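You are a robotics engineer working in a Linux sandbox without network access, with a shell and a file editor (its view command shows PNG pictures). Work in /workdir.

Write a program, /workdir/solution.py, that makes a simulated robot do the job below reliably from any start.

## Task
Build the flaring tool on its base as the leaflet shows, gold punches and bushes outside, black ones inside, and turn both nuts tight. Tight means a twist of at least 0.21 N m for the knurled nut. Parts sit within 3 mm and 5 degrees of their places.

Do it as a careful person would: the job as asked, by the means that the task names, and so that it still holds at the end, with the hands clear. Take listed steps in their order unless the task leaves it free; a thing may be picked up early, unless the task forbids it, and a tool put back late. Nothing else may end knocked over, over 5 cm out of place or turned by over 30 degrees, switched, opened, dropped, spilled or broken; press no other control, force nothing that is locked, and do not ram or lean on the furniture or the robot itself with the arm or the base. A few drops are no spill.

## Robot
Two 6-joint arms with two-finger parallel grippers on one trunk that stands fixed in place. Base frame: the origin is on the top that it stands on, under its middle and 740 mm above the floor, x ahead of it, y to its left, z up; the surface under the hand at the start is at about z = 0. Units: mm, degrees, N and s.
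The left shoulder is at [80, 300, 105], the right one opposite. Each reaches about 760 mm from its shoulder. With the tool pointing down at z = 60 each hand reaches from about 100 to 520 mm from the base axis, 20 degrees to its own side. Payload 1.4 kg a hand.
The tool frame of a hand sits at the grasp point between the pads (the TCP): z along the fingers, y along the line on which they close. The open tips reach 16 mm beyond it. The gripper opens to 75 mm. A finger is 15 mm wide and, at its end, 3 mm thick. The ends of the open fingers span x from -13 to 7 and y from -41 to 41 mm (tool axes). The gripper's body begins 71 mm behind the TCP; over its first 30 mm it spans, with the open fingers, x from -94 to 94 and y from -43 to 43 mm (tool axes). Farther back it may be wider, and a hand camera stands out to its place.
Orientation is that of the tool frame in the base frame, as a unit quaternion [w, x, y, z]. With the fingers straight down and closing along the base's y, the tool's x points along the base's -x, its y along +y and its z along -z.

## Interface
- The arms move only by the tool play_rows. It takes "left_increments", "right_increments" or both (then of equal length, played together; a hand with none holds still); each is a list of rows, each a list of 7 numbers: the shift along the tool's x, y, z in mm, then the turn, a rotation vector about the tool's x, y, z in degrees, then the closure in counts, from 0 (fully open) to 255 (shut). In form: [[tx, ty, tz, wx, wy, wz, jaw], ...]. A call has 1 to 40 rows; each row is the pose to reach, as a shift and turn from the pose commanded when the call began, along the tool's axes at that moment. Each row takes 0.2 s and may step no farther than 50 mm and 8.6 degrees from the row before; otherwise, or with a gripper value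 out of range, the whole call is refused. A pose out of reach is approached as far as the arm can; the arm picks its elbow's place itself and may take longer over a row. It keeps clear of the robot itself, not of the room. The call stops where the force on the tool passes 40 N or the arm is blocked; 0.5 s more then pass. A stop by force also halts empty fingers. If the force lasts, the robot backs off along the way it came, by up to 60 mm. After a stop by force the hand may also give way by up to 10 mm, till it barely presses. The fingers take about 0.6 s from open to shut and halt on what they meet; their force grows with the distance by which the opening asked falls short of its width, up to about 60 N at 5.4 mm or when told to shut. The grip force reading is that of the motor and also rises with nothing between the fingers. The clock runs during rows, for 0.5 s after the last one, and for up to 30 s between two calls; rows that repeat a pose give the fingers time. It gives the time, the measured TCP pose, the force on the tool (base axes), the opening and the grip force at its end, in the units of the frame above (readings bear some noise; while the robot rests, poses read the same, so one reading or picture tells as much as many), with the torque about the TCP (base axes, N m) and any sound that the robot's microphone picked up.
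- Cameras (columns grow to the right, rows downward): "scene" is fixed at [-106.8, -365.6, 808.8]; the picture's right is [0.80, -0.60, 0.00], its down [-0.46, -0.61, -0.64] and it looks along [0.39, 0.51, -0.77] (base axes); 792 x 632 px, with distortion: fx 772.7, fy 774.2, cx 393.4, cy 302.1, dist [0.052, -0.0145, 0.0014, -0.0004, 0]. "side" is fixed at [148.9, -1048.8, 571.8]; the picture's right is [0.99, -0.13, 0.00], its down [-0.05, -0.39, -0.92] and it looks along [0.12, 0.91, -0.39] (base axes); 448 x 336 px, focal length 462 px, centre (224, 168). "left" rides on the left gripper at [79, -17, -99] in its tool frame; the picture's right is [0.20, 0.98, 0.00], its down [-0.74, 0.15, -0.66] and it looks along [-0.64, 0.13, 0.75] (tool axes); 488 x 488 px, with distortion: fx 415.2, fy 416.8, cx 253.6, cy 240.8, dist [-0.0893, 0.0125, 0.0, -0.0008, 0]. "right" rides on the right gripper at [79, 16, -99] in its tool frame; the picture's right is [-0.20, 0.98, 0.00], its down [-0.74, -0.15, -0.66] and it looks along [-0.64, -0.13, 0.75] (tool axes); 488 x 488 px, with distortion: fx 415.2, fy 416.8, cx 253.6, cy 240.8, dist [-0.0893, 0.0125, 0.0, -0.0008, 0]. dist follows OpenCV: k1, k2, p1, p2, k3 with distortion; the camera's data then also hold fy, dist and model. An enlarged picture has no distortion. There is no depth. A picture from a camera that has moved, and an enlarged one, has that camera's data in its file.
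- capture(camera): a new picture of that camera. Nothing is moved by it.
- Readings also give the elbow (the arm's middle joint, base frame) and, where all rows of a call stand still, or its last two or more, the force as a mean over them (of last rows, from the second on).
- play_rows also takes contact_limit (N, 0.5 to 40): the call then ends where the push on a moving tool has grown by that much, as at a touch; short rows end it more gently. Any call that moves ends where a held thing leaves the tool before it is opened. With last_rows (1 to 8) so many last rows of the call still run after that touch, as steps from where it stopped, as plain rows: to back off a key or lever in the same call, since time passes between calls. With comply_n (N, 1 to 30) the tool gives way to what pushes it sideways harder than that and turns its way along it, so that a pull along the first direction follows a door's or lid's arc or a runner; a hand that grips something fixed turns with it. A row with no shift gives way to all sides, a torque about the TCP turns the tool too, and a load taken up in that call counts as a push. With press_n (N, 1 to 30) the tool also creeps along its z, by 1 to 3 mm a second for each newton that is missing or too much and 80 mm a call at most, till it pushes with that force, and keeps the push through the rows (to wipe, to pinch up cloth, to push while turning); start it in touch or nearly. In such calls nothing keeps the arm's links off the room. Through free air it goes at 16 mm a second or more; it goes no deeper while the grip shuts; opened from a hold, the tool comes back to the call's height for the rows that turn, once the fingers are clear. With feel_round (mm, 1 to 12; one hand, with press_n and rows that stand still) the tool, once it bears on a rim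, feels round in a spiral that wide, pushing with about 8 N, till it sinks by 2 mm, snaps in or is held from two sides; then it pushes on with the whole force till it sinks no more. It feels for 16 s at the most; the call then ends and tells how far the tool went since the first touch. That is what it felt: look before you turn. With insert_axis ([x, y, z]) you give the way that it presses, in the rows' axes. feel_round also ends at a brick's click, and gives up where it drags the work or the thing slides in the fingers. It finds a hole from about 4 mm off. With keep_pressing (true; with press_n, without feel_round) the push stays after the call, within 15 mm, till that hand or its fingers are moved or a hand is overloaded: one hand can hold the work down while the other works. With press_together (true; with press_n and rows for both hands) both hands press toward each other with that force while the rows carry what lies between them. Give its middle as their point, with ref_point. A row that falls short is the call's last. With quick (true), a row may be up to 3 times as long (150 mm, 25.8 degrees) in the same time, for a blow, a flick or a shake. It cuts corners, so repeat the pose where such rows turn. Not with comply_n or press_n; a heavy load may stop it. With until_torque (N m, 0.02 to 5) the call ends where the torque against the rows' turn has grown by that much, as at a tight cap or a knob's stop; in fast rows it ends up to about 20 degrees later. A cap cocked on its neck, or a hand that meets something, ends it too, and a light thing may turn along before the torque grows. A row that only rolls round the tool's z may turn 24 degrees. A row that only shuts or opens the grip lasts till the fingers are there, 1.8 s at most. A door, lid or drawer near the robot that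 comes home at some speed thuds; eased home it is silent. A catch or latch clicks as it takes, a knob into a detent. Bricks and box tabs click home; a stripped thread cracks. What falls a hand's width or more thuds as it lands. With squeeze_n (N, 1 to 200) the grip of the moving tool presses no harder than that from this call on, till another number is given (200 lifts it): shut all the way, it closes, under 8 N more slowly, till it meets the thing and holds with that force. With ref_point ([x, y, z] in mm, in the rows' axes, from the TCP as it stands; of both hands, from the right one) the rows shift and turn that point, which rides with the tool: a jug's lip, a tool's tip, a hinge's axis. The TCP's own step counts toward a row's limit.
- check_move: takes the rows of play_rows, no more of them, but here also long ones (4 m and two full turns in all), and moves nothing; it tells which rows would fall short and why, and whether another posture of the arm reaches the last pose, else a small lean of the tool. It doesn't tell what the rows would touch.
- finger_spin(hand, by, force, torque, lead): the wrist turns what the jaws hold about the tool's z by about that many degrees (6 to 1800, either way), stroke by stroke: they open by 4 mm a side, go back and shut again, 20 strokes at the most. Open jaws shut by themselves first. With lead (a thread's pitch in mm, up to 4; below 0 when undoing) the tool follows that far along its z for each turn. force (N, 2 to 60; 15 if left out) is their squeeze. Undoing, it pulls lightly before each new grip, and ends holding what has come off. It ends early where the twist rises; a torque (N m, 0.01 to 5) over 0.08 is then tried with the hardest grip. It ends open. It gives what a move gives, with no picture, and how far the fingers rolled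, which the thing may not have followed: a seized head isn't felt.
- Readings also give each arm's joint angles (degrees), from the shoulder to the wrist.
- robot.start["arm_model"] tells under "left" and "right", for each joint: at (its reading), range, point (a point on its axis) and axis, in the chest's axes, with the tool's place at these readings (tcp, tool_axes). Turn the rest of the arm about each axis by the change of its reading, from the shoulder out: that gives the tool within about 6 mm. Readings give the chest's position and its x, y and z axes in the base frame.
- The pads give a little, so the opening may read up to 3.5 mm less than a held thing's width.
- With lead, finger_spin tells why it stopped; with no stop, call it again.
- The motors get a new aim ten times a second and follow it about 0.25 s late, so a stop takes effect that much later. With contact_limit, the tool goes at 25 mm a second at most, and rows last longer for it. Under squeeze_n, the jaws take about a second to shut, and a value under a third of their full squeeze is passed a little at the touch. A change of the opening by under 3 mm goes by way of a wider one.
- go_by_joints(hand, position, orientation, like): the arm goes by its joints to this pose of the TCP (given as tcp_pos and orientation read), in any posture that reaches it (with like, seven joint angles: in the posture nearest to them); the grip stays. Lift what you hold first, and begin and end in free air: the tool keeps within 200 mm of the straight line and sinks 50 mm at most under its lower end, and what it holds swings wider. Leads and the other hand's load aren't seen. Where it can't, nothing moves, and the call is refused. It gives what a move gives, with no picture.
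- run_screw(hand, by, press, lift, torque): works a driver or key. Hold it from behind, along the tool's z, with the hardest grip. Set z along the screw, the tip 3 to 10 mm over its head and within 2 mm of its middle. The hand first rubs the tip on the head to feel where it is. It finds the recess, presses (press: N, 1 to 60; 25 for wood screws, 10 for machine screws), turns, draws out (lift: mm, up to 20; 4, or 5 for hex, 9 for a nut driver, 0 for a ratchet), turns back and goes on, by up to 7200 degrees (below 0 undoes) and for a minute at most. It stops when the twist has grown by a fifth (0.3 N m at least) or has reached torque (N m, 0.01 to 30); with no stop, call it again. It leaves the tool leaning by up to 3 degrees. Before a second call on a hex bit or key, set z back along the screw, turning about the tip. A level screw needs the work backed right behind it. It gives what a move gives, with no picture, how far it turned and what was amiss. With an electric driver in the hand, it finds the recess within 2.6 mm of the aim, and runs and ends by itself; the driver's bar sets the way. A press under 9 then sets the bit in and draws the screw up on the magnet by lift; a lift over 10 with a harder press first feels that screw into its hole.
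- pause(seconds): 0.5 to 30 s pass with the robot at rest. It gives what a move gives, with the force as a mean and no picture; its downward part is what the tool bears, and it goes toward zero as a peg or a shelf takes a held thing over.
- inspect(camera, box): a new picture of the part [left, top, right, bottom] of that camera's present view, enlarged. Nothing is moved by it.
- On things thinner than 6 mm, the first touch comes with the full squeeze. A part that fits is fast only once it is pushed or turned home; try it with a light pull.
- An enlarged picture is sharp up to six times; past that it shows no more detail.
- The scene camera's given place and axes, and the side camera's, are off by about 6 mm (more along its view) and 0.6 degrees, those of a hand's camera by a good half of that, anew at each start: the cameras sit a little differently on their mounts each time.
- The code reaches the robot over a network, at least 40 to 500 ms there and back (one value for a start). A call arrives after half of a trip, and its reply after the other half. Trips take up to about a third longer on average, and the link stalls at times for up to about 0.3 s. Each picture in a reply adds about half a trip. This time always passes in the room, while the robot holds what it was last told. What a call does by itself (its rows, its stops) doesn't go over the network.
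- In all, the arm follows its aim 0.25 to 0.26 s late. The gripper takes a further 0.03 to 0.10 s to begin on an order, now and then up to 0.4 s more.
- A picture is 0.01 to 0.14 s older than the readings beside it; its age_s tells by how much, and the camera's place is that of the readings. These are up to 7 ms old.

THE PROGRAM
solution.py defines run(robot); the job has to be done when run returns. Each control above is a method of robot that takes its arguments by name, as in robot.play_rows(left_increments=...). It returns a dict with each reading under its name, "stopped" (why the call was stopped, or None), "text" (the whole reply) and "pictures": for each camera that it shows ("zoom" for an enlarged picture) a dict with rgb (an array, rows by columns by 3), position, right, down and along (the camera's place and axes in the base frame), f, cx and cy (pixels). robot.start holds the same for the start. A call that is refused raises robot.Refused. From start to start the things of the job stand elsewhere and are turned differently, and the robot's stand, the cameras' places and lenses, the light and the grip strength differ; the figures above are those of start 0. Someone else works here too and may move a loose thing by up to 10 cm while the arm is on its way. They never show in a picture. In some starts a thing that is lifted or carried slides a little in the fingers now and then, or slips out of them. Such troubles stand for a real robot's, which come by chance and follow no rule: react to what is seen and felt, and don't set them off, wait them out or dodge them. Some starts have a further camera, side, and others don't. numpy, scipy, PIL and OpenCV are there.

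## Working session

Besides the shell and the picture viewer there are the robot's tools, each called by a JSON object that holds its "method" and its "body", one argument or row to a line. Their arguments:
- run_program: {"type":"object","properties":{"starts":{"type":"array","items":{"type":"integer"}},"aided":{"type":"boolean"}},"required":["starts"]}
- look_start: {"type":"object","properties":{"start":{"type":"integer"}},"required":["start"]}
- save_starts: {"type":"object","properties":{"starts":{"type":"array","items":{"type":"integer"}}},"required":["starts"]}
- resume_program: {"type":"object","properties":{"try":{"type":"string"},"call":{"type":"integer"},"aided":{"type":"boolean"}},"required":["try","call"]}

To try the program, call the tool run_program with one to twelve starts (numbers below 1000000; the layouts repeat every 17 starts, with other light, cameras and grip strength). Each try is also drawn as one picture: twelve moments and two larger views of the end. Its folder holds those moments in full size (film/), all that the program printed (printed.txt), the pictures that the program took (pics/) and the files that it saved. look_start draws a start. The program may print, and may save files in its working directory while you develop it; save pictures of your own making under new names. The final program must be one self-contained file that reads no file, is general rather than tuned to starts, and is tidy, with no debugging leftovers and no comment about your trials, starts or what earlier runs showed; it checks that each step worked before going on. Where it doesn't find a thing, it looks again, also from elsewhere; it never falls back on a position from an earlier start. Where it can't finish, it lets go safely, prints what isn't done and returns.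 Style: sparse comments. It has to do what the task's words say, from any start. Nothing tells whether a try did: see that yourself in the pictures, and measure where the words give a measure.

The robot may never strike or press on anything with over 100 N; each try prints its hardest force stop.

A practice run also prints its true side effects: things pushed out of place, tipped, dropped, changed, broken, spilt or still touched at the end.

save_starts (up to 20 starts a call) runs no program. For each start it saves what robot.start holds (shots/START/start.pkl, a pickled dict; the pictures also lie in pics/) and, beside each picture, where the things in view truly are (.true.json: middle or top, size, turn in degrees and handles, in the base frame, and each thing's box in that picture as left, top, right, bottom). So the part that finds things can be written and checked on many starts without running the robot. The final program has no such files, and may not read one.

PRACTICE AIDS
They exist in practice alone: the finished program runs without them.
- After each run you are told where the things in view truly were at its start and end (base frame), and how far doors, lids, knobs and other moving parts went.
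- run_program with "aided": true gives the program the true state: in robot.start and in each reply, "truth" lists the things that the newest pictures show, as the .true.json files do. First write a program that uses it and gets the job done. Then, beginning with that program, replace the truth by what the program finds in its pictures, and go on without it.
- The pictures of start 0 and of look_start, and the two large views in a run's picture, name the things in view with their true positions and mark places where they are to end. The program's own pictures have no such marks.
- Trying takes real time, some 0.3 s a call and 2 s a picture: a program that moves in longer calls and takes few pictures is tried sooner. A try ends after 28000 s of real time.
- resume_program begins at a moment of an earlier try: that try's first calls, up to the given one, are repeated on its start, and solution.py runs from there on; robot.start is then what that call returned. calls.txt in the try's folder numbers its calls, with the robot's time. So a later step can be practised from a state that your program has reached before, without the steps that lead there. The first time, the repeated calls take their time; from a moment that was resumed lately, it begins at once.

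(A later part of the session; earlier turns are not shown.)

```bash
cd /workdir; cat src/g_find.py src/h_plan.py src/i_bench.py
```

```text
from f_calib import *


# ---------------------------------------------------------------- finding things

TABLE = np.array([(40.0, 720.0), (-640.0, 720.0)])


def colour_map(view, colour):
    """Where the picture has this colour, judged against the table's colour in the same camera."""
    if not hasattr(view, "shades"):
        c = np.log((cv2.GaussianBlur(view.rgb.astype(np.float32), (0, 0), 0.9) + 4) / (view.white + 4))
        view.shades = c.mean(2), c[..., 0] - c[..., 1], c[..., 1] - c[..., 2]
    light, red, yellow = view.shades
    if colour == "gold":
        return (yellow > 0.36) & (red > -0.1) & (red < 0.45)
    if colour == "red":
        return (red > 0.28) & (yellow < 0.1)
    if colour == "blue":
        return (yellow < -0.36) & (red + yellow < -0.6) & (light > -1.1)
    if colour == "black":
        return (light < -0.72) & (yellow < 0.12) & (red < 0.2) & (red + yellow > -0.75)
    if colour == "wood":
        return (red > 0.07) & (red < 0.3) & (yellow > 0.08) & (yellow < 0.45)
    if colour == "steel":
        return (red + 1.5 * yellow - 0.2 * np.maximum(light, 0) < -0.2) & (light > -0.65) & (red + yellow > -0.6)
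    table = (abs(red) < 0.09) & (yellow < 0.1) & (yellow - 0.3 * np.maximum(light, 0) > -0.11) & (light > -0.7)
    return table if colour == "table" else ~table & ~colour_map(view, "wood")


def sample(view, image, P):
    """The image's value where each point falls, 0 where it cannot be seen."""
    uv = view.project(P)
    ok = view.shows(uv, 1)
    out = np.zeros(ok.shape, np.float32)
    u, v = np.round(uv[ok]).astype(int).T
    out[ok] = image[v, u]
    return out


def colour_share(view, thing, others=()):
    """How much of what can be seen of a thing has its colour."""
    hulls = [s.corners() for s in thing.solids()[:None if thing.shape.round else 1]]
    if thing.shape is DOWEL and abs(thing.T[2, 2]) > 0.8:
        hulls = [H[H[:, 2] > thing.centre[2]] for H in hulls]
    v, u = np.nonzero(view.paint(hulls) > view.mask)
    pick = slice(None, None, len(u) // 300 + 1)
    u, v = u[pick], v[pick]
    P = view.eye + view.ray(np.stack([u, v], 1)) * (norm(thing.centre - view.eye) - thing.shape.hi[1])
    seen = colour_map(view, thing.shape.colour)[v, u][~hidden(P, view.eye, others)]
    return seen.sum() / max(len(seen), 1)


def seen_share(view, thing, others=()):
    P = apply(thing.T, thing.shape.edges[::len(thing.shape.edges) // 60, 0])
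    return (view.shows(view.project(P)) & ~hidden(P + 3 * unit(view.eye - P), view.eye, others, 1.0)).mean()


def slab_guesses(view, shape, z, known, count):
    """The level poses, with the underside at z, at which a big thing's top best covers its colour."""
    lo, hi = shape.solids[0].corners().min(0), shape.solids[0].corners().max(0)
    x, y = grid(np.linspace(lo[0] + 5, hi[0] - 5, 10), np.linspace(lo[1] + 5, hi[1] - 5, 5))
    inner = np.stack([x, y, np.full_like(x, hi[2])], 1)
    rim = (abs(x - x.mean()) > np.ptp(x) / 2.01, abs(y) > np.ptp(y) / 2.01)
    outer = np.concatenate([inner[rim[k]] + 15 * np.sign(inner[rim[k]] - inner.mean(0)) * np.eye(3)[k] for k in (0, 1)])
    image = colour_map(view, shape.colour) * np.float32(2) - 1
    image[view.cover(t for t in known if t.shape.colour == shape.colour or t.shape is LEAFLET) > 0] = -1
    if shape is RACK:
        image[view.cover(t for t in known if t.shape in PLATES) > 0] = 0
    if shape is LEAFLET:
        x, y = grid(np.arange(470, 680, 10), np.arange(-350, 400, 12))
        inner = grid((4, 40, 90, 140), np.linspace(-203, 203, 16), [0]).T
        outer = np.concatenate([apply(inv(LEAFLET_SLANT), grid([-12], np.linspace(-200, 200, 14), [0]).T),
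                                grid((10, 30, 50, 70), (-238, -222, 222, 238), [0]).T])
        turns = turn(2, np.arange(-15, 16, 2.5)) @ LEAFLET_SLANT
    else:
        x, y = grid(*(np.arange(*span, hi[1] / 13 + 3) for span in TABLE))
        near = cv2.dilate(np.where(view.mask, 0, image), np.ones((7, 7)))
        ok = np.sum([sample(view, near, np.stack([x + u, y + v, 0 * x + z + hi[2]], 1)) > 0
                     for u, v in grid((-0.6, 0, 0.6), (-0.6, 0, 0.6)).T * hi[1]], 0) > 2
        x, y, turns = x[ok], y[ok], turn(2, np.arange(0, 360 if shape is BOARD else 180, 5))
    terms = [(image, inner), (-image, outer)]
    if shape is BOARD:
        terms += [(colour_map(view, colour) * np.float32(1.5),
                   np.concatenate([grid((u - 5, u + 5), (v - 5, v + 5), [w + part.hi[2] - 3]).T
                                   for part, u, v, w in BOARD_STOCK if part.colour == colour]))
                  for colour in ("gold", "blue", "black")]
    at = np.stack([x, y, 0 * x + z], 1)
    score = np.array([sum(sample(view, values, at[:, None] + apply(R, P)).mean(1) for values, P in terms) for R in turns])
    found = []
    while len(found) < count and score.size and score.max() > 0.4:
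        k, i = np.unravel_index(score.argmax(), score.shape)
        found += [shift(*at[i]) @ turns[k] @ R for R in turn(2, [0, 90] if shape is RACK else [0])]
        score[:, norm(at - at[i], axis=1) < (60 if shape is BOARD else 30)] = -2
    return found


def stocked(board):
    return [Thing(shape, board.T @ shift(x, y, z), board) for shape, x, y, z in BOARD_STOCK]


def find_slab(view, shape, known):
    """The best place of a big thing in a view, with its worth."""
    others, loose, found = solids_of(known), shape in PLATES, [(0.0, None)]
    for T in slab_guesses(view, shape, 12 * loose, known, 6):
        thing = Thing(shape, T)
        fit = Fit(view, [thing] + (stocked(thing) if shape is BOARD else []),
                  (12, 12, 10, 6, 5, 3) if loose else (12, 12, 5, 0.7, 0.7, 3), others,
                  T[:3, :3] if loose else np.eye(3), 5, 16 if loose else 40, spins(UP, 4.5), 2)
        thing.T = fit.T
        log('      slab', shape.name, thing.centre, round(fit.support, 2), round(colour_share(view, thing, others), 2), round(seen_share(view, thing), 2))
        if seen_share(view, thing) > 0.35 and colour_share(view, thing, others) > 0.35:
            found.append((fit.support, thing))
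        if found[-1][0] > 0.8:
            break
    return max(found, key=lambda f: f[0])


def floor_under(P, supports):
    z = np.zeros(P.shape[:-1])
    for s in supports:
        over = (abs(s.local(P))[..., :2] < s.half[:2]).all(-1)
        z = np.maximum(z, over * (s.T[2, 3] + s.half[2]))
    return z


def skin(shape, spacing):
    """Points on a shape's edges and barrels."""
    P = [shape.edges[::max(1, round(spacing / shape.pitch)), 0]]
    for x, y, r, z0, z1 in shape.barrels:
        a, z = grid(np.arange(8) * np.pi / 4, np.arange(z0, z1, spacing))
        P.append(np.stack([x + r * np.cos(a), y + r * np.sin(a), z], 1))
    return np.concatenate(P)


def height_above(shape, T, supports):
    P = apply(T, skin(shape, 3))
    return (P[..., 2] - floor_under(P, supports)).min(-1)


def resting_tilts(shape):
    if shape in PUNCH.values():
        return 83, 180
    if shape in BUSH.values():
        return 0, 82, 90, 180
    return (0, 90, 180) if shape is NUT else (0, 90)


def pin_guesses(view, shape, blob, corner, supports):
    """Poses of a turned part whose silhouette best matches a blob, with how well they do."""
    v, u = np.nonzero(blob)
    uv = np.array([u.mean(), v.mean()]) + corner
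    middle = (shape.lo + shape.hi) / 2
    near = [s for s in supports if min(s.distance(view.ground(uv, z)) for z in (10, 40)) < 22]
    levels = {0} | {round(s.T[2, 3] + s.extent[2]) for s in near}
    stances = [(tilt, level, 0.1 * (tilt == 180)) for tilt in resting_tilts(shape) for level in levels]
    stances += [(0, level - shape.shank, 0.05) for level in levels if 0 < shape.shank < level]
    stances += [(tilt, 0, 0.12) for tilt in (35, 50, 65, 115, 135) if near and shape.hi[2] > 20]
    found = []
    for tilt, level, odd in stances:
        for R in turn(2, np.arange(0, 360, 15) if tilt % 180 else [0]) @ turn(1, tilt):
            hulls = [apply(R, s.corners() - middle) for s in shape.solids]
            low = min(H[:, 2].min() for H in hulls)
            for cut in (-20, 3, 18) if shape is DOWEL and tilt == 0 else [-99]:
                part = [np.maximum(H, (-99, -99, cut)) for H in hulls]
                lump = np.average([H.mean(0) for H in part], 0, [s.half[0] * s.half[2] for s in shape.solids])
                centre = view.ground(uv, level - low + lump[2]) - lump
                canvas = np.zeros(blob.shape, np.uint8)
                for H in part:
                    outline = cv2.convexHull(np.int32((view.project(H + centre) - corner) * 4))
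                    cv2.fillConvexPoly(canvas, outline, 1, shift=2)
                overlap = (canvas & blob).sum() / (canvas | blob).sum()
                found.append((overlap - odd, tilt, level, shift(*centre) @ R @ shift(*-middle)))
    found.sort(key=lambda f: -f[0])
    out = []
    for overlap, tilt, level, T in found[:60]:
        if overlap > max(0.25, found[0][0] - 0.25) and sum(o[1:3] == (tilt, level) for o in out) < 2:
            if level not in levels or -8 < height_above(shape, T, near) < 3:
                out.append((overlap, tilt, level, T))
    return [(overlap, T) for overlap, _, _, T in out[:5]]


def blobs(view, colour, blank):
    """Patches of one colour, each as a cut-out mask, the cut-out's corner and its area in square mm."""
    image = np.uint8(colour_map(view, colour) & (blank == 0) & (view.mask == 0))
    image = cv2.morphologyEx(image, cv2.MORPH_CLOSE, np.ones((3, 3)))
    count, labels, stats, centres = cv2.connectedComponentsWithStats(image)
    for k in range(1, count):
        x, y, w, h, pixels = stats[k]
        scale = view.scale(view.ground(centres[k], 10))
        if pixels > 10 and 25 < pixels / scale ** 2 < 1800 and max(w, h) < 60 * scale:
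            pad = int(20 * scale)
            blob = np.pad(np.uint8(labels[y:y + h, x:x + w] == k), pad)
            cv2.fillPoly(blob, cv2.findContours(blob, cv2.RETR_EXTERNAL, cv2.CHAIN_APPROX_NONE)[0], 1)
            yield blob, np.array([x - pad, y - pad]), view.ground(centres[k], 10)


def find_pins(view, shapes, known):
    """The turned parts of these shapes that a view shows besides the known things, each with its worth."""
    others, found = solids_of(known), []
    supports = solids_of(t for t in known if not t.shape.round and t.shape is not LEAFLET)
    bores = [rod(apply(t.T, (x, y, z - 1)), apply(t.T, (x, y, z)), r + 2) for t in known for x, y, z, r, _ in t.shape.holes]
    for colour in sorted({shape.colour for shape in shapes}):
        alike = [t for t in known if t.shape.colour == colour or t.shape.round or t.shape is LEAFLET]
        covered = solids_of(alike) + bores + solids_of(t for t in known if t.shape is BASE)[1:]
        blank = view.paint([Solid(s.T, s.half + 2, s.rounded).corners() for s in covered])
        for blob, corner, at in blobs(view, colour, blank):
            if not ((TABLE[:, 0] < at[:2]) & (at[:2] < TABLE[:, 1])).all():
                continue
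            fits = [(0.0, None)]
            for shape in (s for s in PINS if s.colour == colour):
                for overlap, T in pin_guesses(view, shape, blob, corner, supports):
                    lying = lies(shape, T)
                    fit = Fit(view, [Thing(shape, T)], (4, 4, 1, 1 + 2 * lying, 1 + 2 * lying, 8), others, reach=2,
                              search=6, tries=spins(UP, 8 * lying, 4), keep=2 - lying)
                    if fit.support > 0.45 and seen_share(view, Thing(shape, fit.T), others) > 0.6:
                        fits.append((fit.score + fit.support / 2 + overlap / 2, Thing(shape, fit.T)))
            worth, thing = max(fits, key=lambda f: f[0])
            if thing:
                log('      pin', thing.shape.name, thing.centre, round(worth, 2), 'tilt', round(angle(thing.T[:3, 2], UP)), round(heading(thing.T[:3, 2])))
            if worth > 0.75 and thing.shape in shapes:
                found.append((worth, thing))
    return found
from g_find import *


# ---------------------------------------------------------------- choosing holds

def holds(shape, upright=True):
    """Poses that a part may have in the tool frame, and a cost for each."""
    if shape.round:
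        most = 70 if upright else 135
        lean, depth, offset, roll = grid(np.arange(-most, most + 1, 5), (3, 7, 11, 13), [0], [0])
    else:
        lean, depth, offset, roll = grid(np.arange(-40, 41, 5), (7, 10.5, 13, 14.5), (-30, -15, 0, 15, 30),
                                         (-10, -5, 0, 5, 10))
    G = shift(z=depth) @ turn(1, lean) @ turn(0, roll) @ DOWN @ shift(-offset, 0, -shape.grip)
    return G, 0.4 * depth + 4 * np.maximum(depth - 12, 0) + 0.012 * offset ** 2 + 2.5 * abs(roll) + 0.05 * abs(lean)


def twins(shape, T):
    """Poses in which a part looks the same and the jaws could close on it about level."""
    if not shape.round:
        return T @ turn(2, [0, 180])
    if not lies(shape, T):
        return T @ turn(2, np.arange(0, 360, 15))
    out = T @ turn(2, heading(T[2, :2]) + (np.arange(-30, 31, 5) + [[0], [180]]).ravel())
    return np.concatenate([out, out @ shift(z=shape.hi[2]) @ DOWN]) if shape in (DOWEL, SPRING, COLLAR) else out


class Site:
    """The ways in which an arm can come straight down to a part at T, or set it there, with each hold.

    The way down starts rise above T. The jaws may open at any of the heights in drops, or close askew
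    by any of the angles in skews, which swings the part into line.
    """

    def __init__(self, arm, shape, G, T, rise, solids, gape, drops=(0,), skews=(0,), screens=()):
        self.arm, self.width, self.stops = arm, min(shape.width + gape, FULL_OPEN), {}
        self.solids = solids + Thing(shape, T).solids()
        poses = twins(shape, T)
        self.drop, skew, k = grid(drops, skews, range(len(poses)))
        grip = apply(poses[k.astype(int)], [(0, 0, shape.grip)])[:, 0].T
        self.poses = shift(*grip) @ turn(2, skew) @ shift(*-grip) @ poses[k.astype(int)]
        self.tool = self.poses @ inv(G)[:, None]
        self.rises = self.drop + (rise - self.drop) * np.array([0, 0.1, 0.25, 0.45, 0.7, 1])[:, None]
        slack = np.minimum(*[arm.slack(arm.solve(shift(z=z) @ self.tool)) for z in self.rises[[0, -1]]])
        tilt = angle(self.tool[..., :3, 2], -UP)
        roll = abs(90 - angle(self.tool[..., :3, 1], UP)) * shape.round
        eyes = (shift(z=rise) @ self.tool @ arm.mount)[..., :3, 3]
        blind = sum(s.blocks(T[:3, 3] + rise * UP, eyes, -4) for s in screens)
        low = (shift(z=self.drop) @ self.tool)[..., 2, :]
        tips = low[..., 3] + TIP * low[..., 2] - 5 * abs(low[..., 0]) - shape.width / 2 * abs(low[..., 1])
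        cost = (40 / np.maximum(slack, 1) + 0.05 * tilt + 0.6 * roll + 0.5 * self.drop + 0.25 * abs(skew) + 8 * blind
                + 0.3 * np.maximum(angle(eyes - T[:3, 3] - rise * UP, UP) - 65, 0) + 4 * np.maximum(0.5 - tips, 0))
        self.cost = np.where((slack > 1.5) & (tips > -1.5), cost, np.inf)

    def best(self, hold, need=0.6):
        if (hold, need) not in self.stops:
            self.stops[hold, need] = None
            order = np.argsort(self.cost[hold])
            for part in np.split(order[np.isfinite(self.cost[hold, order])], [4, 16]):
                for z in self.rises:
                    if len(part):
                        q = self.arm.solve(shift(z=z[part]) @ self.tool[hold, part])
                        gaps = self.arm.gaps(q, self.solids, self.width, brush=4)
                        part = part[(gaps > need) & (self.arm.slack(q) > 1)]
                if len(part):
                    self.stops[hold, need] = Stop(self, hold, part[0])
                    break
        return self.stops[hold, need]


class Stop:
    def __init__(self, site, hold, k):
        self.arm, self.cost, self.width, self.drop = site.arm, site.cost[hold, k], site.width, site.drop[k]
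        self.part, self.tool, self.rise = site.poses[k], site.tool[hold, k], site.rises[-1, k]


def best_pair(sites, hold_cost):
    """The cheapest hold that serves one of these pairs of sites: its cost, and the stop at the first site."""
    limit, best = np.inf, (np.inf, None)
    for pick, place in sites:
        bound = hold_cost + pick.cost.min(1) + place.cost.min(1)
        for hold in np.argsort(bound):
            if bound[hold] >= limit:
                break
            if pick.best(hold) and place.best(hold):
                cost = hold_cost[hold] + pick.best(hold).cost + place.best(hold).cost
                if cost < best[0]:
                    limit, best = cost - 2, (cost, pick.best(hold))
    return best
from h_plan import *


# ---------------------------------------------------------------- what is known of the table

FIXTURES = ([rod((0, 0, 0), (0, 0, 110), 58), rod((0, 0, 60), (-170, 0, 560), 30)]
            + [box((20, y - 105, 0), (100, y + 105, 5)) for y in (-300, 300)])
BLANKET = box((30, -900, 0), (900, 900, 42))
FOLDS = [(-33, 120, 70), (-15, 120, 58), (-35, 110, 80), (5, 88, 80), (22, 70, 80), (38, 45, 80)]


class Bench:
    def __init__(self, robot):
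        self.robot = robot
        self.arms = [Arm(robot, "left"), Arm(robot, "right")]
        self.scene_pose = camera_pose(robot.start["pictures"]["scene"])
        self.things, self.base, self.board, self.leaflet = [], None, None, None
        self.screens, self.limits = [box((120, -900, 0), (900, 900, 112))], [680, 520, 520]
        self.white, self.refuted, self.hints = {}, [], []
        self.rng, self.setbacks, self.surveyed = np.random.default_rng(0), 0, False

    def other(self, arm):
        return self.arms[arm is self.arms[0]]

    def room(self, *but):
        far, left, right = self.limits
        walls = [box((far, -2000, 0), (2000, 2000, 900)), box((-900, left, 0), (2000, 2000, 900)),
                 box((-900, -2000, 0), (2000, -right - 60, 150))]
        return (FIXTURES + walls + self.screens
                + solids_of(t for t in self.things if t not in but and t.on not in self.arms))

    def airspace(self, arm):
        """What a free move has to keep clear of."""
        return self.room() + self.other(arm).solids(30) + [BLANKET]

    def group(self, thing):
        return [thing] + [t for t in self.things if t.on is thing]

    def loose(self, shape=None):
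        return [t for t in self.things if t.shape in ([shape] if shape else PINS + PLATES) and t.on in (None, self.board)]

    def relocate(self, thing, T):
        move = T @ inv(thing.T)
        for t in self.group(thing):
            t.T = move @ t.T

    def go(self, arm, q, hold=1):
        stopped = arm.follow(route(arm, arm.q, q, self.airspace(arm)), hold=hold)
        if stopped:
            raise Trouble("the %s arm was stopped: %s" % (arm.name, stopped))
        if arm.held is None:
            arm.resync()

    def park(self, arm):
        if travel(arm.q, arm.rest) > 6:
            self.go(arm, arm.rest)

    def unveil(self, P):
        """Folds both arms so that they hide few of these points from the scene camera."""
        for arm in self.arms:
            read, ranked, solids = arm.read, [], self.room() + self.other(arm).solids(40)
            for yaw, fold in itertools.product(range(-75, 91, 15), FOLDS):
                arm.read = np.array([yaw * arm.side, *fold, 0, 0.0])
                if arm.gaps(arm.read[None], solids, FULL_OPEN)[0] > 10:
                    veiled = hidden(P, self.scene_pose[:3, 3], arm.solids(10)).sum()
                    ranked.append((veiled + 0.03 * travel(arm.read, arm.rest), list(arm.read)))
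            arm.read = read
            if ranked and travel(arm.q, min(ranked)[1]) > 6:
                self.go(arm, np.array(min(ranked)[1]))

    def on_table(self, P):
        """Which points are where a part could be."""
        far, left, right = np.array(self.limits) - 15
        ok = (P[..., 0] < far) & (P[..., 1] < left) & (P[..., 1] > -right)
        for s in FIXTURES:
            ok &= s.distance(P * (1, 1, 0)) > 5
        if self.leaflet:
            x, y, _ = np.moveaxis(apply(LEAFLET_SLANT @ inv(self.leaflet.T), P), -1, 0)
            ok &= (x < 10) | (abs(y) > 220)
        return ok

    def scene_view(self, box=None):
        if box is None:
            picture = self.robot.capture(camera="scene")["pictures"]["scene"]
        else:
            picture = self.robot.inspect(camera="scene", box=[int(v) for v in box])["pictures"]["zoom"]
        view = View(picture, self.scene_pose)
        bodies = [Solid(s.T, s.half + 8, s.rounded) for s in FIXTURES] + self.arms[0].solids(10) + self.arms[1].solids(10)
        view.paint([s.corners() for s in bodies], view.mask)
        return self.tinted(view, "scene", box is None)

    def hand_view(self, arm):
        view = arm.look()
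        view.paint([s.corners() for s in FIXTURES + self.other(arm).solids() + arm.solids()[:1]], view.mask)
        return self.tinted(view, arm.name, True)

    def tinted(self, view, camera, whole):
        """Notes the table's colour in this camera."""
        if whole:
            uv = np.int32(grid(np.arange(4, view.size[0], 6), np.arange(4, view.size[1], 6)).T)
            x, y, _ = view.ground(uv).T
            bare = (view.mask | view.cover(self.things))[uv[:, 1], uv[:, 0]] == 0
            uv = uv[bare & (x > 60) & (x < self.limits[0] - 100) & (y < self.limits[1]) & (-y < self.limits[2] - 100)]
            if len(uv) > 200:
                self.white[camera] = np.median(view.rgb[uv[:, 1], uv[:, 0]], 0)
        view.white = self.white.get(camera, np.median(view.rgb, (0, 1)))
        return view

    def widen(self, view):
        """Moves the walls out as far as bare table is seen."""
        out, table = np.arange(500, 860, 10), colour_map(view, "table")
        for k, across in enumerate((np.arange(-500, 500, 20), np.arange(100, 700, 15), np.arange(100, 700, 15))):
            a, b = np.meshgrid(out * (1, 1, -1)[k], across, indexing="ij")
            seen = sample(view, table, np.stack([a, b, 0 * a] if k == 0 else [b, a, 0 * a], -1)).sum(1) > 6
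            self.limits[k] = int(max([self.limits[k], *(out[seen] - 15)]))

    def look_from(self, arm, point, distances, prefer=lambda sight: 0):
        """Takes an arm to where its camera has a clear view of a point; gives the line of sight, or None."""
        q, eyes, slant = viewpoints(arm, point, distances)
        cost = (2 * np.maximum(slant - 35, 0) + 0.15 * travel(q, arm.q) + prefer(unit(eyes - point))
                + 0.1 * norm(eyes - point, axis=1))
        cost += 100 * np.any([s.blocks(point, eyes) for s in self.room() if s.distance(point) > 8], 0)
        self.park(self.other(arm))
        k = first_free(arm, q, cost, self.airspace(arm), FULL_OPEN)
        if k is not None:
            arm.jaw = 0
            self.go(arm, q[k], hold=3)
            return unit(eyes[k] - point)

    def nearer(self, point):
        return self.arms[int(point[1] < 0)]
```

```bash
cd /workdir; cat src/j_survey.py src/k_moves.py
```

```text
from i_bench import *


# ---------------------------------------------------------------- the first look round

def calibrate(bench):
    """Each arm looks at the base and the board from several sides."""
    calibration = Calibration(bench.arms)
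    marks = {thing: calibration.landmark(thing.T) for thing in (bench.base, bench.board)}
    for arm in bench.arms:
        visited, good = [], 0
        bench.park(bench.other(arm))
        while good < 7 and len(visited) < 12:
            for target in [bench.board] * (arm.side > 0 and len(visited) % 3 != 2) + [bench.base]:
                point = target.T[:3, 3] + 30 * UP
                q, eyes, slant = viewpoints(arm, point, (280, 340, 420))
                cost = 3 * np.maximum(slant - 45, 0) + 0.15 * travel(q, arm.q) + 0.1 * norm(eyes - point, axis=1)
                cost -= np.min([travel(q, v) for v in visited], 0) if visited else 0
                k = first_free(arm, q, cost, bench.airspace(arm), FULL_OPEN)
                if k is not None:
                    break
            else:
                raise Trouble("the %s arm finds no place to look from" % arm.name)
            bench.go(arm, q[k], hold=3)
            if not visited:
                calibration.set_mount(arm, fit_fingertips(arm.look((110, 100, 400, 390))))
            visited.append(q[k])
            view, used = bench.hand_view(arm), False
            for thing in sorted(marks, key=lambda t: t is not target):
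                arm.repose(view)
                if thing is target or view.shows(view.project(thing.centre[None]))[0]:
                    group = bench.group(thing)
                    search, spin = (55, 6) if good + used == 0 else (25, 3) if good < 4 else (10, 0)
                    fit = Fit(view, group, (15, 15, 15, 3, 3, 3), bench.room(*group), reach=6 if good < 3 else 4,
                              search=search, tries=spins(view.eye - thing.centre, spin), keep=2)
                    if fit.support > 0.5 and fit.count > 150:
                        calibration.add(view, marks[thing], fit)
                        calibration.solve()
                        used = True
                        for t, mark in marks.items():
                            bench.relocate(t, calibration.pose(mark))
            good += used
        if good < 3:
            raise Trouble("the %s camera does not see the base" % arm.name)


WANTED = {PUNCH_PLATE: 1, BACKING_PLATE: 1, DIE_PLATE: 1, RACK: 1, DOWEL: 2, COLLAR: 2, SPRING: 2, NUT: 2,
          **{shape: 2 for shape in [*BUSH.values(), *PUNCH.values()]}}


def missing(bench):
    return [shape for shape, count in WANTED.items() if sum(t.shape is shape for t in bench.things) < count]


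def table_cells(bench):
    x, y = grid(*(np.arange(lo + 60, hi - 30, 22) for lo, hi in TABLE))
    P = np.stack([x, y, 0 * x], 1)
    P[:, 2] = floor_under(P, [t.solids()[0] for t in bench.things if not t.shape.round and t.shape is not LEAFLET]) + 6
    return P


def sees(bench, view, P):
    return view.shows(view.project(P), 12) & ~hidden(P, view.eye, solids_of(bench.things))


def tiles(bench, view, P):
    """Enlarged parts of the scene picture that cover these points."""
    uv, size = view.project(P), view.size / 3.2
    left = np.ones(len(uv), bool)
    while left.any():
        corners = np.clip(uv[left][::3] - size / 2, 0, view.size - size)
        holds = ((uv > corners[:, None] + 14 * (corners[:, None] > 0))
                 & (uv < corners[:, None] + size - 14 * (corners[:, None] + size < view.size - 1))).all(2)
        k = (holds & left).sum(1).argmax()
        if not (holds[k] & left).any():
            return
        left &= ~holds[k]
        yield bench.scene_view(np.r_[corners[k], corners[k] + size])


def overview(bench):
    """The scene camera's picture with the arms left out, and enlarged parts of it."""
    P, whole, close = table_cells(bench), None, []
    for _ in range(5):
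        bench.unveil(P[bench.on_table(P)])
        view = bench.scene_view()
        seen = sees(bench, view, P)
        whole = view.filled(whole) if whole else view
        bench.widen(whole)
        seen &= bench.on_table(P)
        close += tiles(bench, view, P[seen])
        uv = view.project(P)
        P = P[~seen & ((uv > 12) & (uv < view.size - 13)).all(1) & ~hidden(P, view.eye, solids_of(bench.things) + FIXTURES)]
        if bench.on_table(P).sum() < 15 or seen.sum() < 10:
            break
    return whole, close


def lookouts(bench, whole, close):
    """Wide views of the table, each with the closer views that go with it: the scene camera's, then the hands'."""
    yield whole, close
    P = table_cells(bench)
    P = P[bench.on_table(P)]
    unseen = ~np.any([sees(bench, view, P) for view in close], 0)
    for _ in range(2):
        while unseen.any():
            busy = np.min([norm(P[unseen] - t.centre, axis=1) for t in bench.things if t.shape is not LEAFLET], 0)
            crowd = (norm(P[unseen][:, None] - P[unseen], axis=2) < 110) @ (1 / (40 + busy) ** 2)
            point = bench.hints.pop(0) if bench.hints else P[unseen][crowd.argmax()]
            unseen &= norm(P - point, axis=1) > 35
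            arm = bench.nearer(point)
            if bench.look_from(arm, point, (230, 280, 330)) is not None:
                view = bench.hand_view(arm)
                unseen &= ~(sees(bench, view, P) & (norm(P - view.eye, axis=1) < 380))
                yield view, [view]
        unseen[:] = True


def look_over(bench, thing, spin=6):
    """Places a plate, the base or the parts block by views from two sides; tells whether it is there."""
    loose, group, sights = thing.shape in PLATES, bench.group(thing), []
    freedom = np.array([1, 1, 1, 1, 1, 1] if loose else [1, 1, 0.05, 0.01, 0.01, 1])
    C, arm = np.diag(np.square(freedom * (8 + spin, 8 + spin, 6, 5, 5, spin))), bench.nearer(thing.centre)
    for search in (24 + spin, 8):
        for arm in (arm, bench.other(arm)):
            sight = bench.look_from(arm, thing.centre, (240, 290, 340), lambda s: 30 * abs(s @ thing.T[:3, 0]) + sum(
                2 * np.maximum(45 - angle(s, earlier), 0) for earlier in sights))
            if sight is not None:
                break
        else:
            break
        view, others = bench.hand_view(arm), bench.room(*group)
        fit = Fit(view, group, C, others, reach=5, search=search, tries=spins(UP, spin * (not sights), 2))
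        if fit.support < 0.48 or (loose and colour_share(view, Thing(thing.shape, fit.T), others) < 0.57):
            break
        bench.relocate(thing, fit.T if loose else flat(*fit.T[:2, 3], 0, heading(fit.T[:2, 0])))
        C = fit.covariance + np.diag(np.square(freedom * ([1.6] * 3 + [0.5] * 3)))
        sights.append(sight)
    return bool(sights)


def forget(bench, thing):
    bench.things.remove(thing)
    bench.refuted.append(thing)
    bench.hints.append(thing.centre)


def search(bench, whole, close):
    """Looks round until every part is found."""
    for wide, close in lookouts(bench, whole, close):
        bench.widen(wide)
        for shape in (s for s in missing(bench) if not s.round):
            worth, thing = find_slab(wide, shape, bench.things)
            if worth > 0.55 and bench.on_table(thing.centre):
                bench.things.append(thing)
                if shape in PLATES and not look_over(bench, thing):
                    bench.things.remove(thing)
        shapes = [s for s in missing(bench) if s.round]
        found = [f for view in close for f in find_pins(copy.copy(view), shapes, bench.things)] if shapes else []
        for worth, thing in sorted(found, key=lambda f: -f[0]):
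            known = bench.things + bench.refuted * (wide.arm is None)
            fresh = all(norm(thing.centre - t.centre) > 9 for t in known if t.shape.round)
            if fresh and thing.shape in missing(bench) and bench.on_table(thing.centre):
                if worth > (0.92 if wide.arm else 1.05):
                    bench.things.append(thing)
                elif not wide.arm and all(norm(thing.centre - point) > 30 for point in bench.hints):
                    bench.hints.append(thing.centre)
        log('  missing', [s.name for s in missing(bench)], bench.limits)
        if missing(bench) in ([], [RACK]):
            break
    bench.hints = []


def survey(bench):
    bench.things, found = [], {}
    whole, close = overview(bench)
    for shape in (BOARD, BASE, LEAFLET):
        worth, thing = find_slab(whole, shape, bench.things)
        if worth > 0.55:
            found[shape] = thing
            bench.things += [thing] + (stocked(thing) if shape is BOARD else [])
    if BASE not in found or BOARD not in found:
        raise Trouble("cannot find the base and the parts block")
    bench.base, bench.board, bench.leaflet = found[BASE], found[BOARD], found.get(LEAFLET)
    for thing in (bench.base, bench.board):
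        at = whole.ground(whole.project(thing.centre), thing.centre[2] - thing.T[2, 3])
        bench.relocate(thing, flat(*at[:2], 0, heading(thing.T[:2, 0])))
    bench.screens = [] if bench.leaflet else [box((540, -350, 0), (900, 450, 260))]
    calibrate(bench)
    now = [t for t in bench.things if t.shape is not LEAFLET]
    fit = Fit(whole, now, (10, 10, 10, 0.8, 0.8, 0.8), reach=4, search=30, tries=spins(UP, 1.5))
    bench.scene_pose = inv(fit.move) @ bench.scene_pose
    for view in [whole] + close:
        view.T = bench.scene_pose
    if bench.leaflet:
        bench.leaflet.T = inv(fit.move) @ bench.leaflet.T
        bench.screens = [box((85, -209, 0), (160, 209, 140)).moved(bench.leaflet.T @ inv(LEAFLET_SLANT))]
    bench.surveyed = True
    search(bench, whole, close)
from j_survey import *


# ---------------------------------------------------------------- planning the moves

class Seat:
    """A part's place on the base. At each gate (a height of its underside) it meets something that it must pass."""

    def __init__(self, shape, x, z, gates, drops=(0,)):
        self.shape, self.T, self.gates, self.drops = shape, shift(x, 0, z), np.array(gates) - z, drops
        self.thing = None


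def assembly_steps():
    def pair(shape, x, *rest):
        return [Seat(shape, s * x, *rest) for s in (-1, 1)]

    def four(shapes, *rest):
        return pair(shapes["black"], INNER, *rest) + pair(shapes["gold"], OUTER, *rest)

    posts = (POST_TOP, 99)
    return [pair(DOWEL, PIN, 6, [22]), [Seat(DIE_PLATE, 0, 22, [46], (0, 4, 8))], four(BUSH, 23, [36], (0, 3, 6)),
            pair(COLLAR, POST, 22, posts, (0, 8, 20)), pair(SPRING, POST, 32, posts, (0, 10)),
            [Seat(PUNCH_PLATE, 0, 70, posts)], four(PUNCH, 54, [84, 72], (0, 3, 6, 10)),
            [Seat(BACKING_PLATE, 0, 94, posts)], pair(NUT, POST, NUT_START, [POST_TOP])]


NUT_START, NUT_END = 111, 102
PICK_RISE, HOVER, DEAR = 50, 10, 60


def pick_site(bench, arm, thing, G, T):
    room, centre = bench.room(thing), Thing(thing.shape, T).centre
    on_base = bench.base.solids()[0].distance(T[:3, 3] * (1, 1, 0)) < 1
    return Site(arm, thing.shape, G, T, max(PICK_RISE, on_base * (POST_TOP + HOVER - T[2, 3])), room, 12,
                skews=(0, -10, 10, -20, 20) if lies(thing.shape, T) else (0,),
                screens=[s for s in room if s.distance(centre) < 70])


def seat_site(bench, arm, thing, G, seat):
    return Site(arm, seat.shape, G, bench.base.T @ seat.T, seat.gates[0] + HOVER, bench.room(thing), 8, seat.drops,
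                screens=bench.base.solids()[1:])


def spot_site(bench, arm, thing, G, T):
    return Site(arm, thing.shape, G, T, PICK_RISE, bench.room(thing), 12)


def holds_for(bench, thing):
    """After a setback the costs are shaken, so that another hold gets its turn."""
    G, cost = holds(thing.shape, thing.T[2, 2] > 0.94)
    return G, cost + bench.rng.uniform(0, 5 * min(bench.setbacks, 4), len(cost))


def plan_direct(bench, thing, seat):
    G, cost = holds_for(bench, thing)
    return best_pair([(pick_site(bench, arm, thing, G, thing.T), seat_site(bench, arm, thing, G, seat))
                      for arm in bench.arms], cost)


def free_spots(bench, thing, arms, avoid=()):
    """Poses in which a part could rest on bare table within reach of these arms, the handiest first."""
    shape = thing.shape
    if not shape.round:
        stances = turn(2, np.arange(0, 180, 30))
    elif thing.T[2, 2] > 0.94 and shape not in PUNCH.values():
        stances = np.eye(4)[None]
    else:
        stances = turn(2, np.arange(0, 360, 30)) @ turn(1, min(t for t in resting_tilts(shape) if t))
    stances = shift(z=-apply(stances, shape.hull)[..., 2].min(1)) @ stances @ shift(z=-shape.grip)
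    x, y = grid(np.arange(130, 520, 25), np.arange(-450, 451, 25))
    T = (shift(x, y)[:, None] @ stances).reshape(-1, 4, 4) @ shift(z=shape.grip)
    P = apply(T, shape.spheres[::3, :3])
    gap = clearance(P, shape.spheres[::3, 3], bench.room(thing) + list(avoid), 70, -np.inf)
    cost = 70 - gap + bench.rng.uniform(0, 25, len(T))
    for arm in arms:
        cost += 0.3 * np.maximum(abs(norm(P.mean(1)[:, :2] - arm.axis[:2], axis=1) - 340) - 40, 0)
    order = np.argsort(cost)
    return T[order[((gap > 22) & bench.on_table(P).all(1))[order]]]


def plan_aside(bench, thing, seat=None, avoid=()):
    """A move to bare table; with a seat, to a place from which the part can then be fitted. Gives cost, stop, place."""
    G, cost = holds_for(bench, thing)
    firsts, found = {}, [(np.inf, None, None)]
    for arm in bench.arms:
        site = pick_site(bench, arm, thing, G, thing.T)
        usable = [hold for hold in np.argsort(cost + site.cost.min(1))[:150] if site.best(hold)][:60]
        if usable:
            firsts[arm] = G[usable], cost[usable], pick_site(bench, arm, thing, G[usable], thing.T)
    H, next_cost = holds(thing.shape)
    seats = {arm: seat_site(bench, arm, thing, H, seat) for arm in bench.arms} if seat else {}
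    seats = {arm: site for arm, site in seats.items() if np.isfinite(site.cost).any()}
    tries = [zip(itertools.repeat((a, b)), free_spots(bench, thing, {a, b}, avoid)[:40])
             for a in firsts for b in (seats if seat else [a])]
    for count, ((a, b), T) in enumerate(t for turn_of_all in zip(*tries) for t in turn_of_all):
        G, cost, site = firsts[a]
        first, stop = best_pair([(site, spot_site(bench, a, thing, G, T))], cost)
        if stop:
            second = best_pair([(pick_site(bench, b, thing, H, T), seats[b])], next_cost)[0] if seat else 0
            found.append((first + second, stop, T))
        if count > 8 and min(f[0] for f in found) < 45 + 2 * count:
            break
    return min(found, key=lambda f: f[0])


def plan_step(bench, seats):
    """The next move towards filling one of these seats: the part, the stop where it is picked and its goal."""
    jobs = [(thing, seat) for seat in seats for thing in bench.loose(seat.shape)]
    direct = []
    for thing, seat in jobs:
        direct.append((*plan_direct(bench, thing, seat), thing, seat))
        if direct[-1][0] < 25:
            break
    cost, stop, thing, goal = min(direct, key=lambda d: d[0])
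    if cost < DEAR or (stop and thing.staged):
        return thing, stop, goal
    for part, seat in sorted(dict(jobs).items(), key=lambda job: job[0].staged):
        both, first, T = plan_aside(bench, part, seat)
        if both < cost + 25:
            return part, first, T
    if stop:
        return thing, stop, goal
    crowd = sorted(((min(norm(t.centre - part.centre) for part, _ in jobs) - t.shape.hi[0], t) for t in bench.loose()),
                   key=lambda c: c[0] + 40 * c[1].staged)
    for gap, thing in crowd[:6]:
        _, stop, T = plan_aside(bench, thing, avoid=solids_of(part for part, _ in jobs))
        if stop:
            return thing, stop, T
    raise Trouble("no arm can take the %s" % seats[0].shape.name)


def awkwardness(bench, T):
    """How badly a base at T suits the arms: one must turn each nut, and the one by the parts block does most."""
    def strain(r, most):
        return np.maximum(r - most, 0) + np.maximum(200 - r, 0)

    posts = apply(T, [(-POST, 0, 0), (POST, 0, 0)])[..., :2]
    main = bench.nearer(bench.board.centre)
    near, far = (norm(posts - arm.axis[:2], axis=-1) for arm in (main, bench.other(main)))
    return ((2 * np.minimum(strain(near, 320), strain(far, 320)) + 0.4 * strain(near, 400)).sum(-1)
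            + 0.4 * np.maximum(far.mean(-1) - 440, 0))


def plan_drag(bench):
    """A pull on a post that brings the base nearer: the stop, the base's poses on the way and what is in the way."""
    base, trail = bench.base, 122
    end, bearing, length = grid((0, 180), np.arange(-110, 111, 10), np.arange(30, 331, 20))
    s = length[:, None] * np.linspace(0, 1, 10)
    swing = bearing[:, None] - 2 * np.degrees(np.arctan(np.tan(np.radians(bearing[:, None] / 2)) * np.exp(-s / trail)))
    hitch = (base.T @ turn(2, end) @ shift(POST))[:, None]
    pulled = hitch @ turn(2, bearing[:, None]) @ shift(s) @ turn(2, -bearing[:, None])
    ways = np.concatenate([pulled @ turn(2, share * swing) for share in (0.6, 1)], 1) @ inv(hitch) @ base.T
    gain = awkwardness(bench, base.T) - awkwardness(bench, ways[:, [9, -1]]).mean(1) - 0.04 * length
    rim = BASE.spheres[(abs(BASE.spheres[:, :2]) > BASE.hi[:2] - 4).any(1)][::2]

    def gaps(T, solids):
        return clearance(apply(T, rim[:, :3]), rim[:, 3], solids, 50, -np.inf)

    loose = [t for t in bench.loose() if t.T[2, 3] < 20]
    fixed = bench.room(*bench.group(base), *loose)
    options = []
    for k in np.flatnonzero(gain > 15):
        room = gaps(ways[k], fixed)
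        if room.min() > min(10, room[0] - 0.5):
            blockers = [t for t in loose if gaps(ways[k], t.solids()).min() < min(20, gaps(base.T[None], t.solids())[0] - 0.5)]
            options.append((gain[k] - 0.6 * (50 - room[-1]) - 15 * len(blockers), k, blockers))
    G, cost = holds(GUIDE)
    G, cost = G[1::4], cost[1::4]
    for worth, k, blockers in sorted(options, key=lambda o: -o[0])[:40]:
        around = bench.room(*bench.group(base), *blockers)
        pulls = pulled[k] @ inv(hitch[k])
        sites = [Site(arm, GUIDE, G, hitch[k, 0], 75, around + base.solids(), 16) for arm in bench.arms]
        for site in sites:
            for pull in (pulls[5], pulls[-1], shift(z=75) @ pulls[-1]):
                site.cost += 15 / np.maximum(site.arm.slack(site.arm.solve(pull @ site.tool)), 1e-3)
        for total, site, hold in sorted(((cost[h] + site.cost[h].min(), site, h) for site in sites for h in range(len(G))),
                                        key=lambda c: c[0]):
            stop = total < DEAR and site.best(hold)
            if worth > 0 and stop and stop.cost < DEAR and all(
                    stop.arm.gaps(stop.arm.solve(shift(z=np.arange(0, 76, 25)) @ pulls[j % 10] @ stop.tool),
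                                  around + Thing(BASE, ways[k, j]).solids(), stop.width).min() > 2 for j in (3, 6, 9, 16, 19)):
                return stop, pulls[-1], ways[k], blockers
    return None


NUT_HOLD = shift(z=11) @ DOWN @ shift(z=-NUT.grip)


def plan_strokes(bench, centre):
    """The arm that can turn a nut farthest in one stroke, where the stroke begins and how long it is."""
    yaws, options = np.arange(720, 0, -5), []
    for arm in bench.arms:
        low, high, above = (arm.slack(arm.solve(shift(*centre[:2], z) @ turn(2, yaws) @ inv(NUT_HOLD)))
                            for z in (NUT_END, NUT_START, NUT_START + 18))
        fine = np.minimum(low, high) > 1.2
        options += [(5 * np.cumprod(fine[k + 1:]).sum(), yaws[k], arm) for k in np.flatnonzero(fine & (above > 1.2))]
    span, yaw, arm = max(options, key=lambda o: o[0], default=(0, 0, None))
    return arm, yaw, span
```

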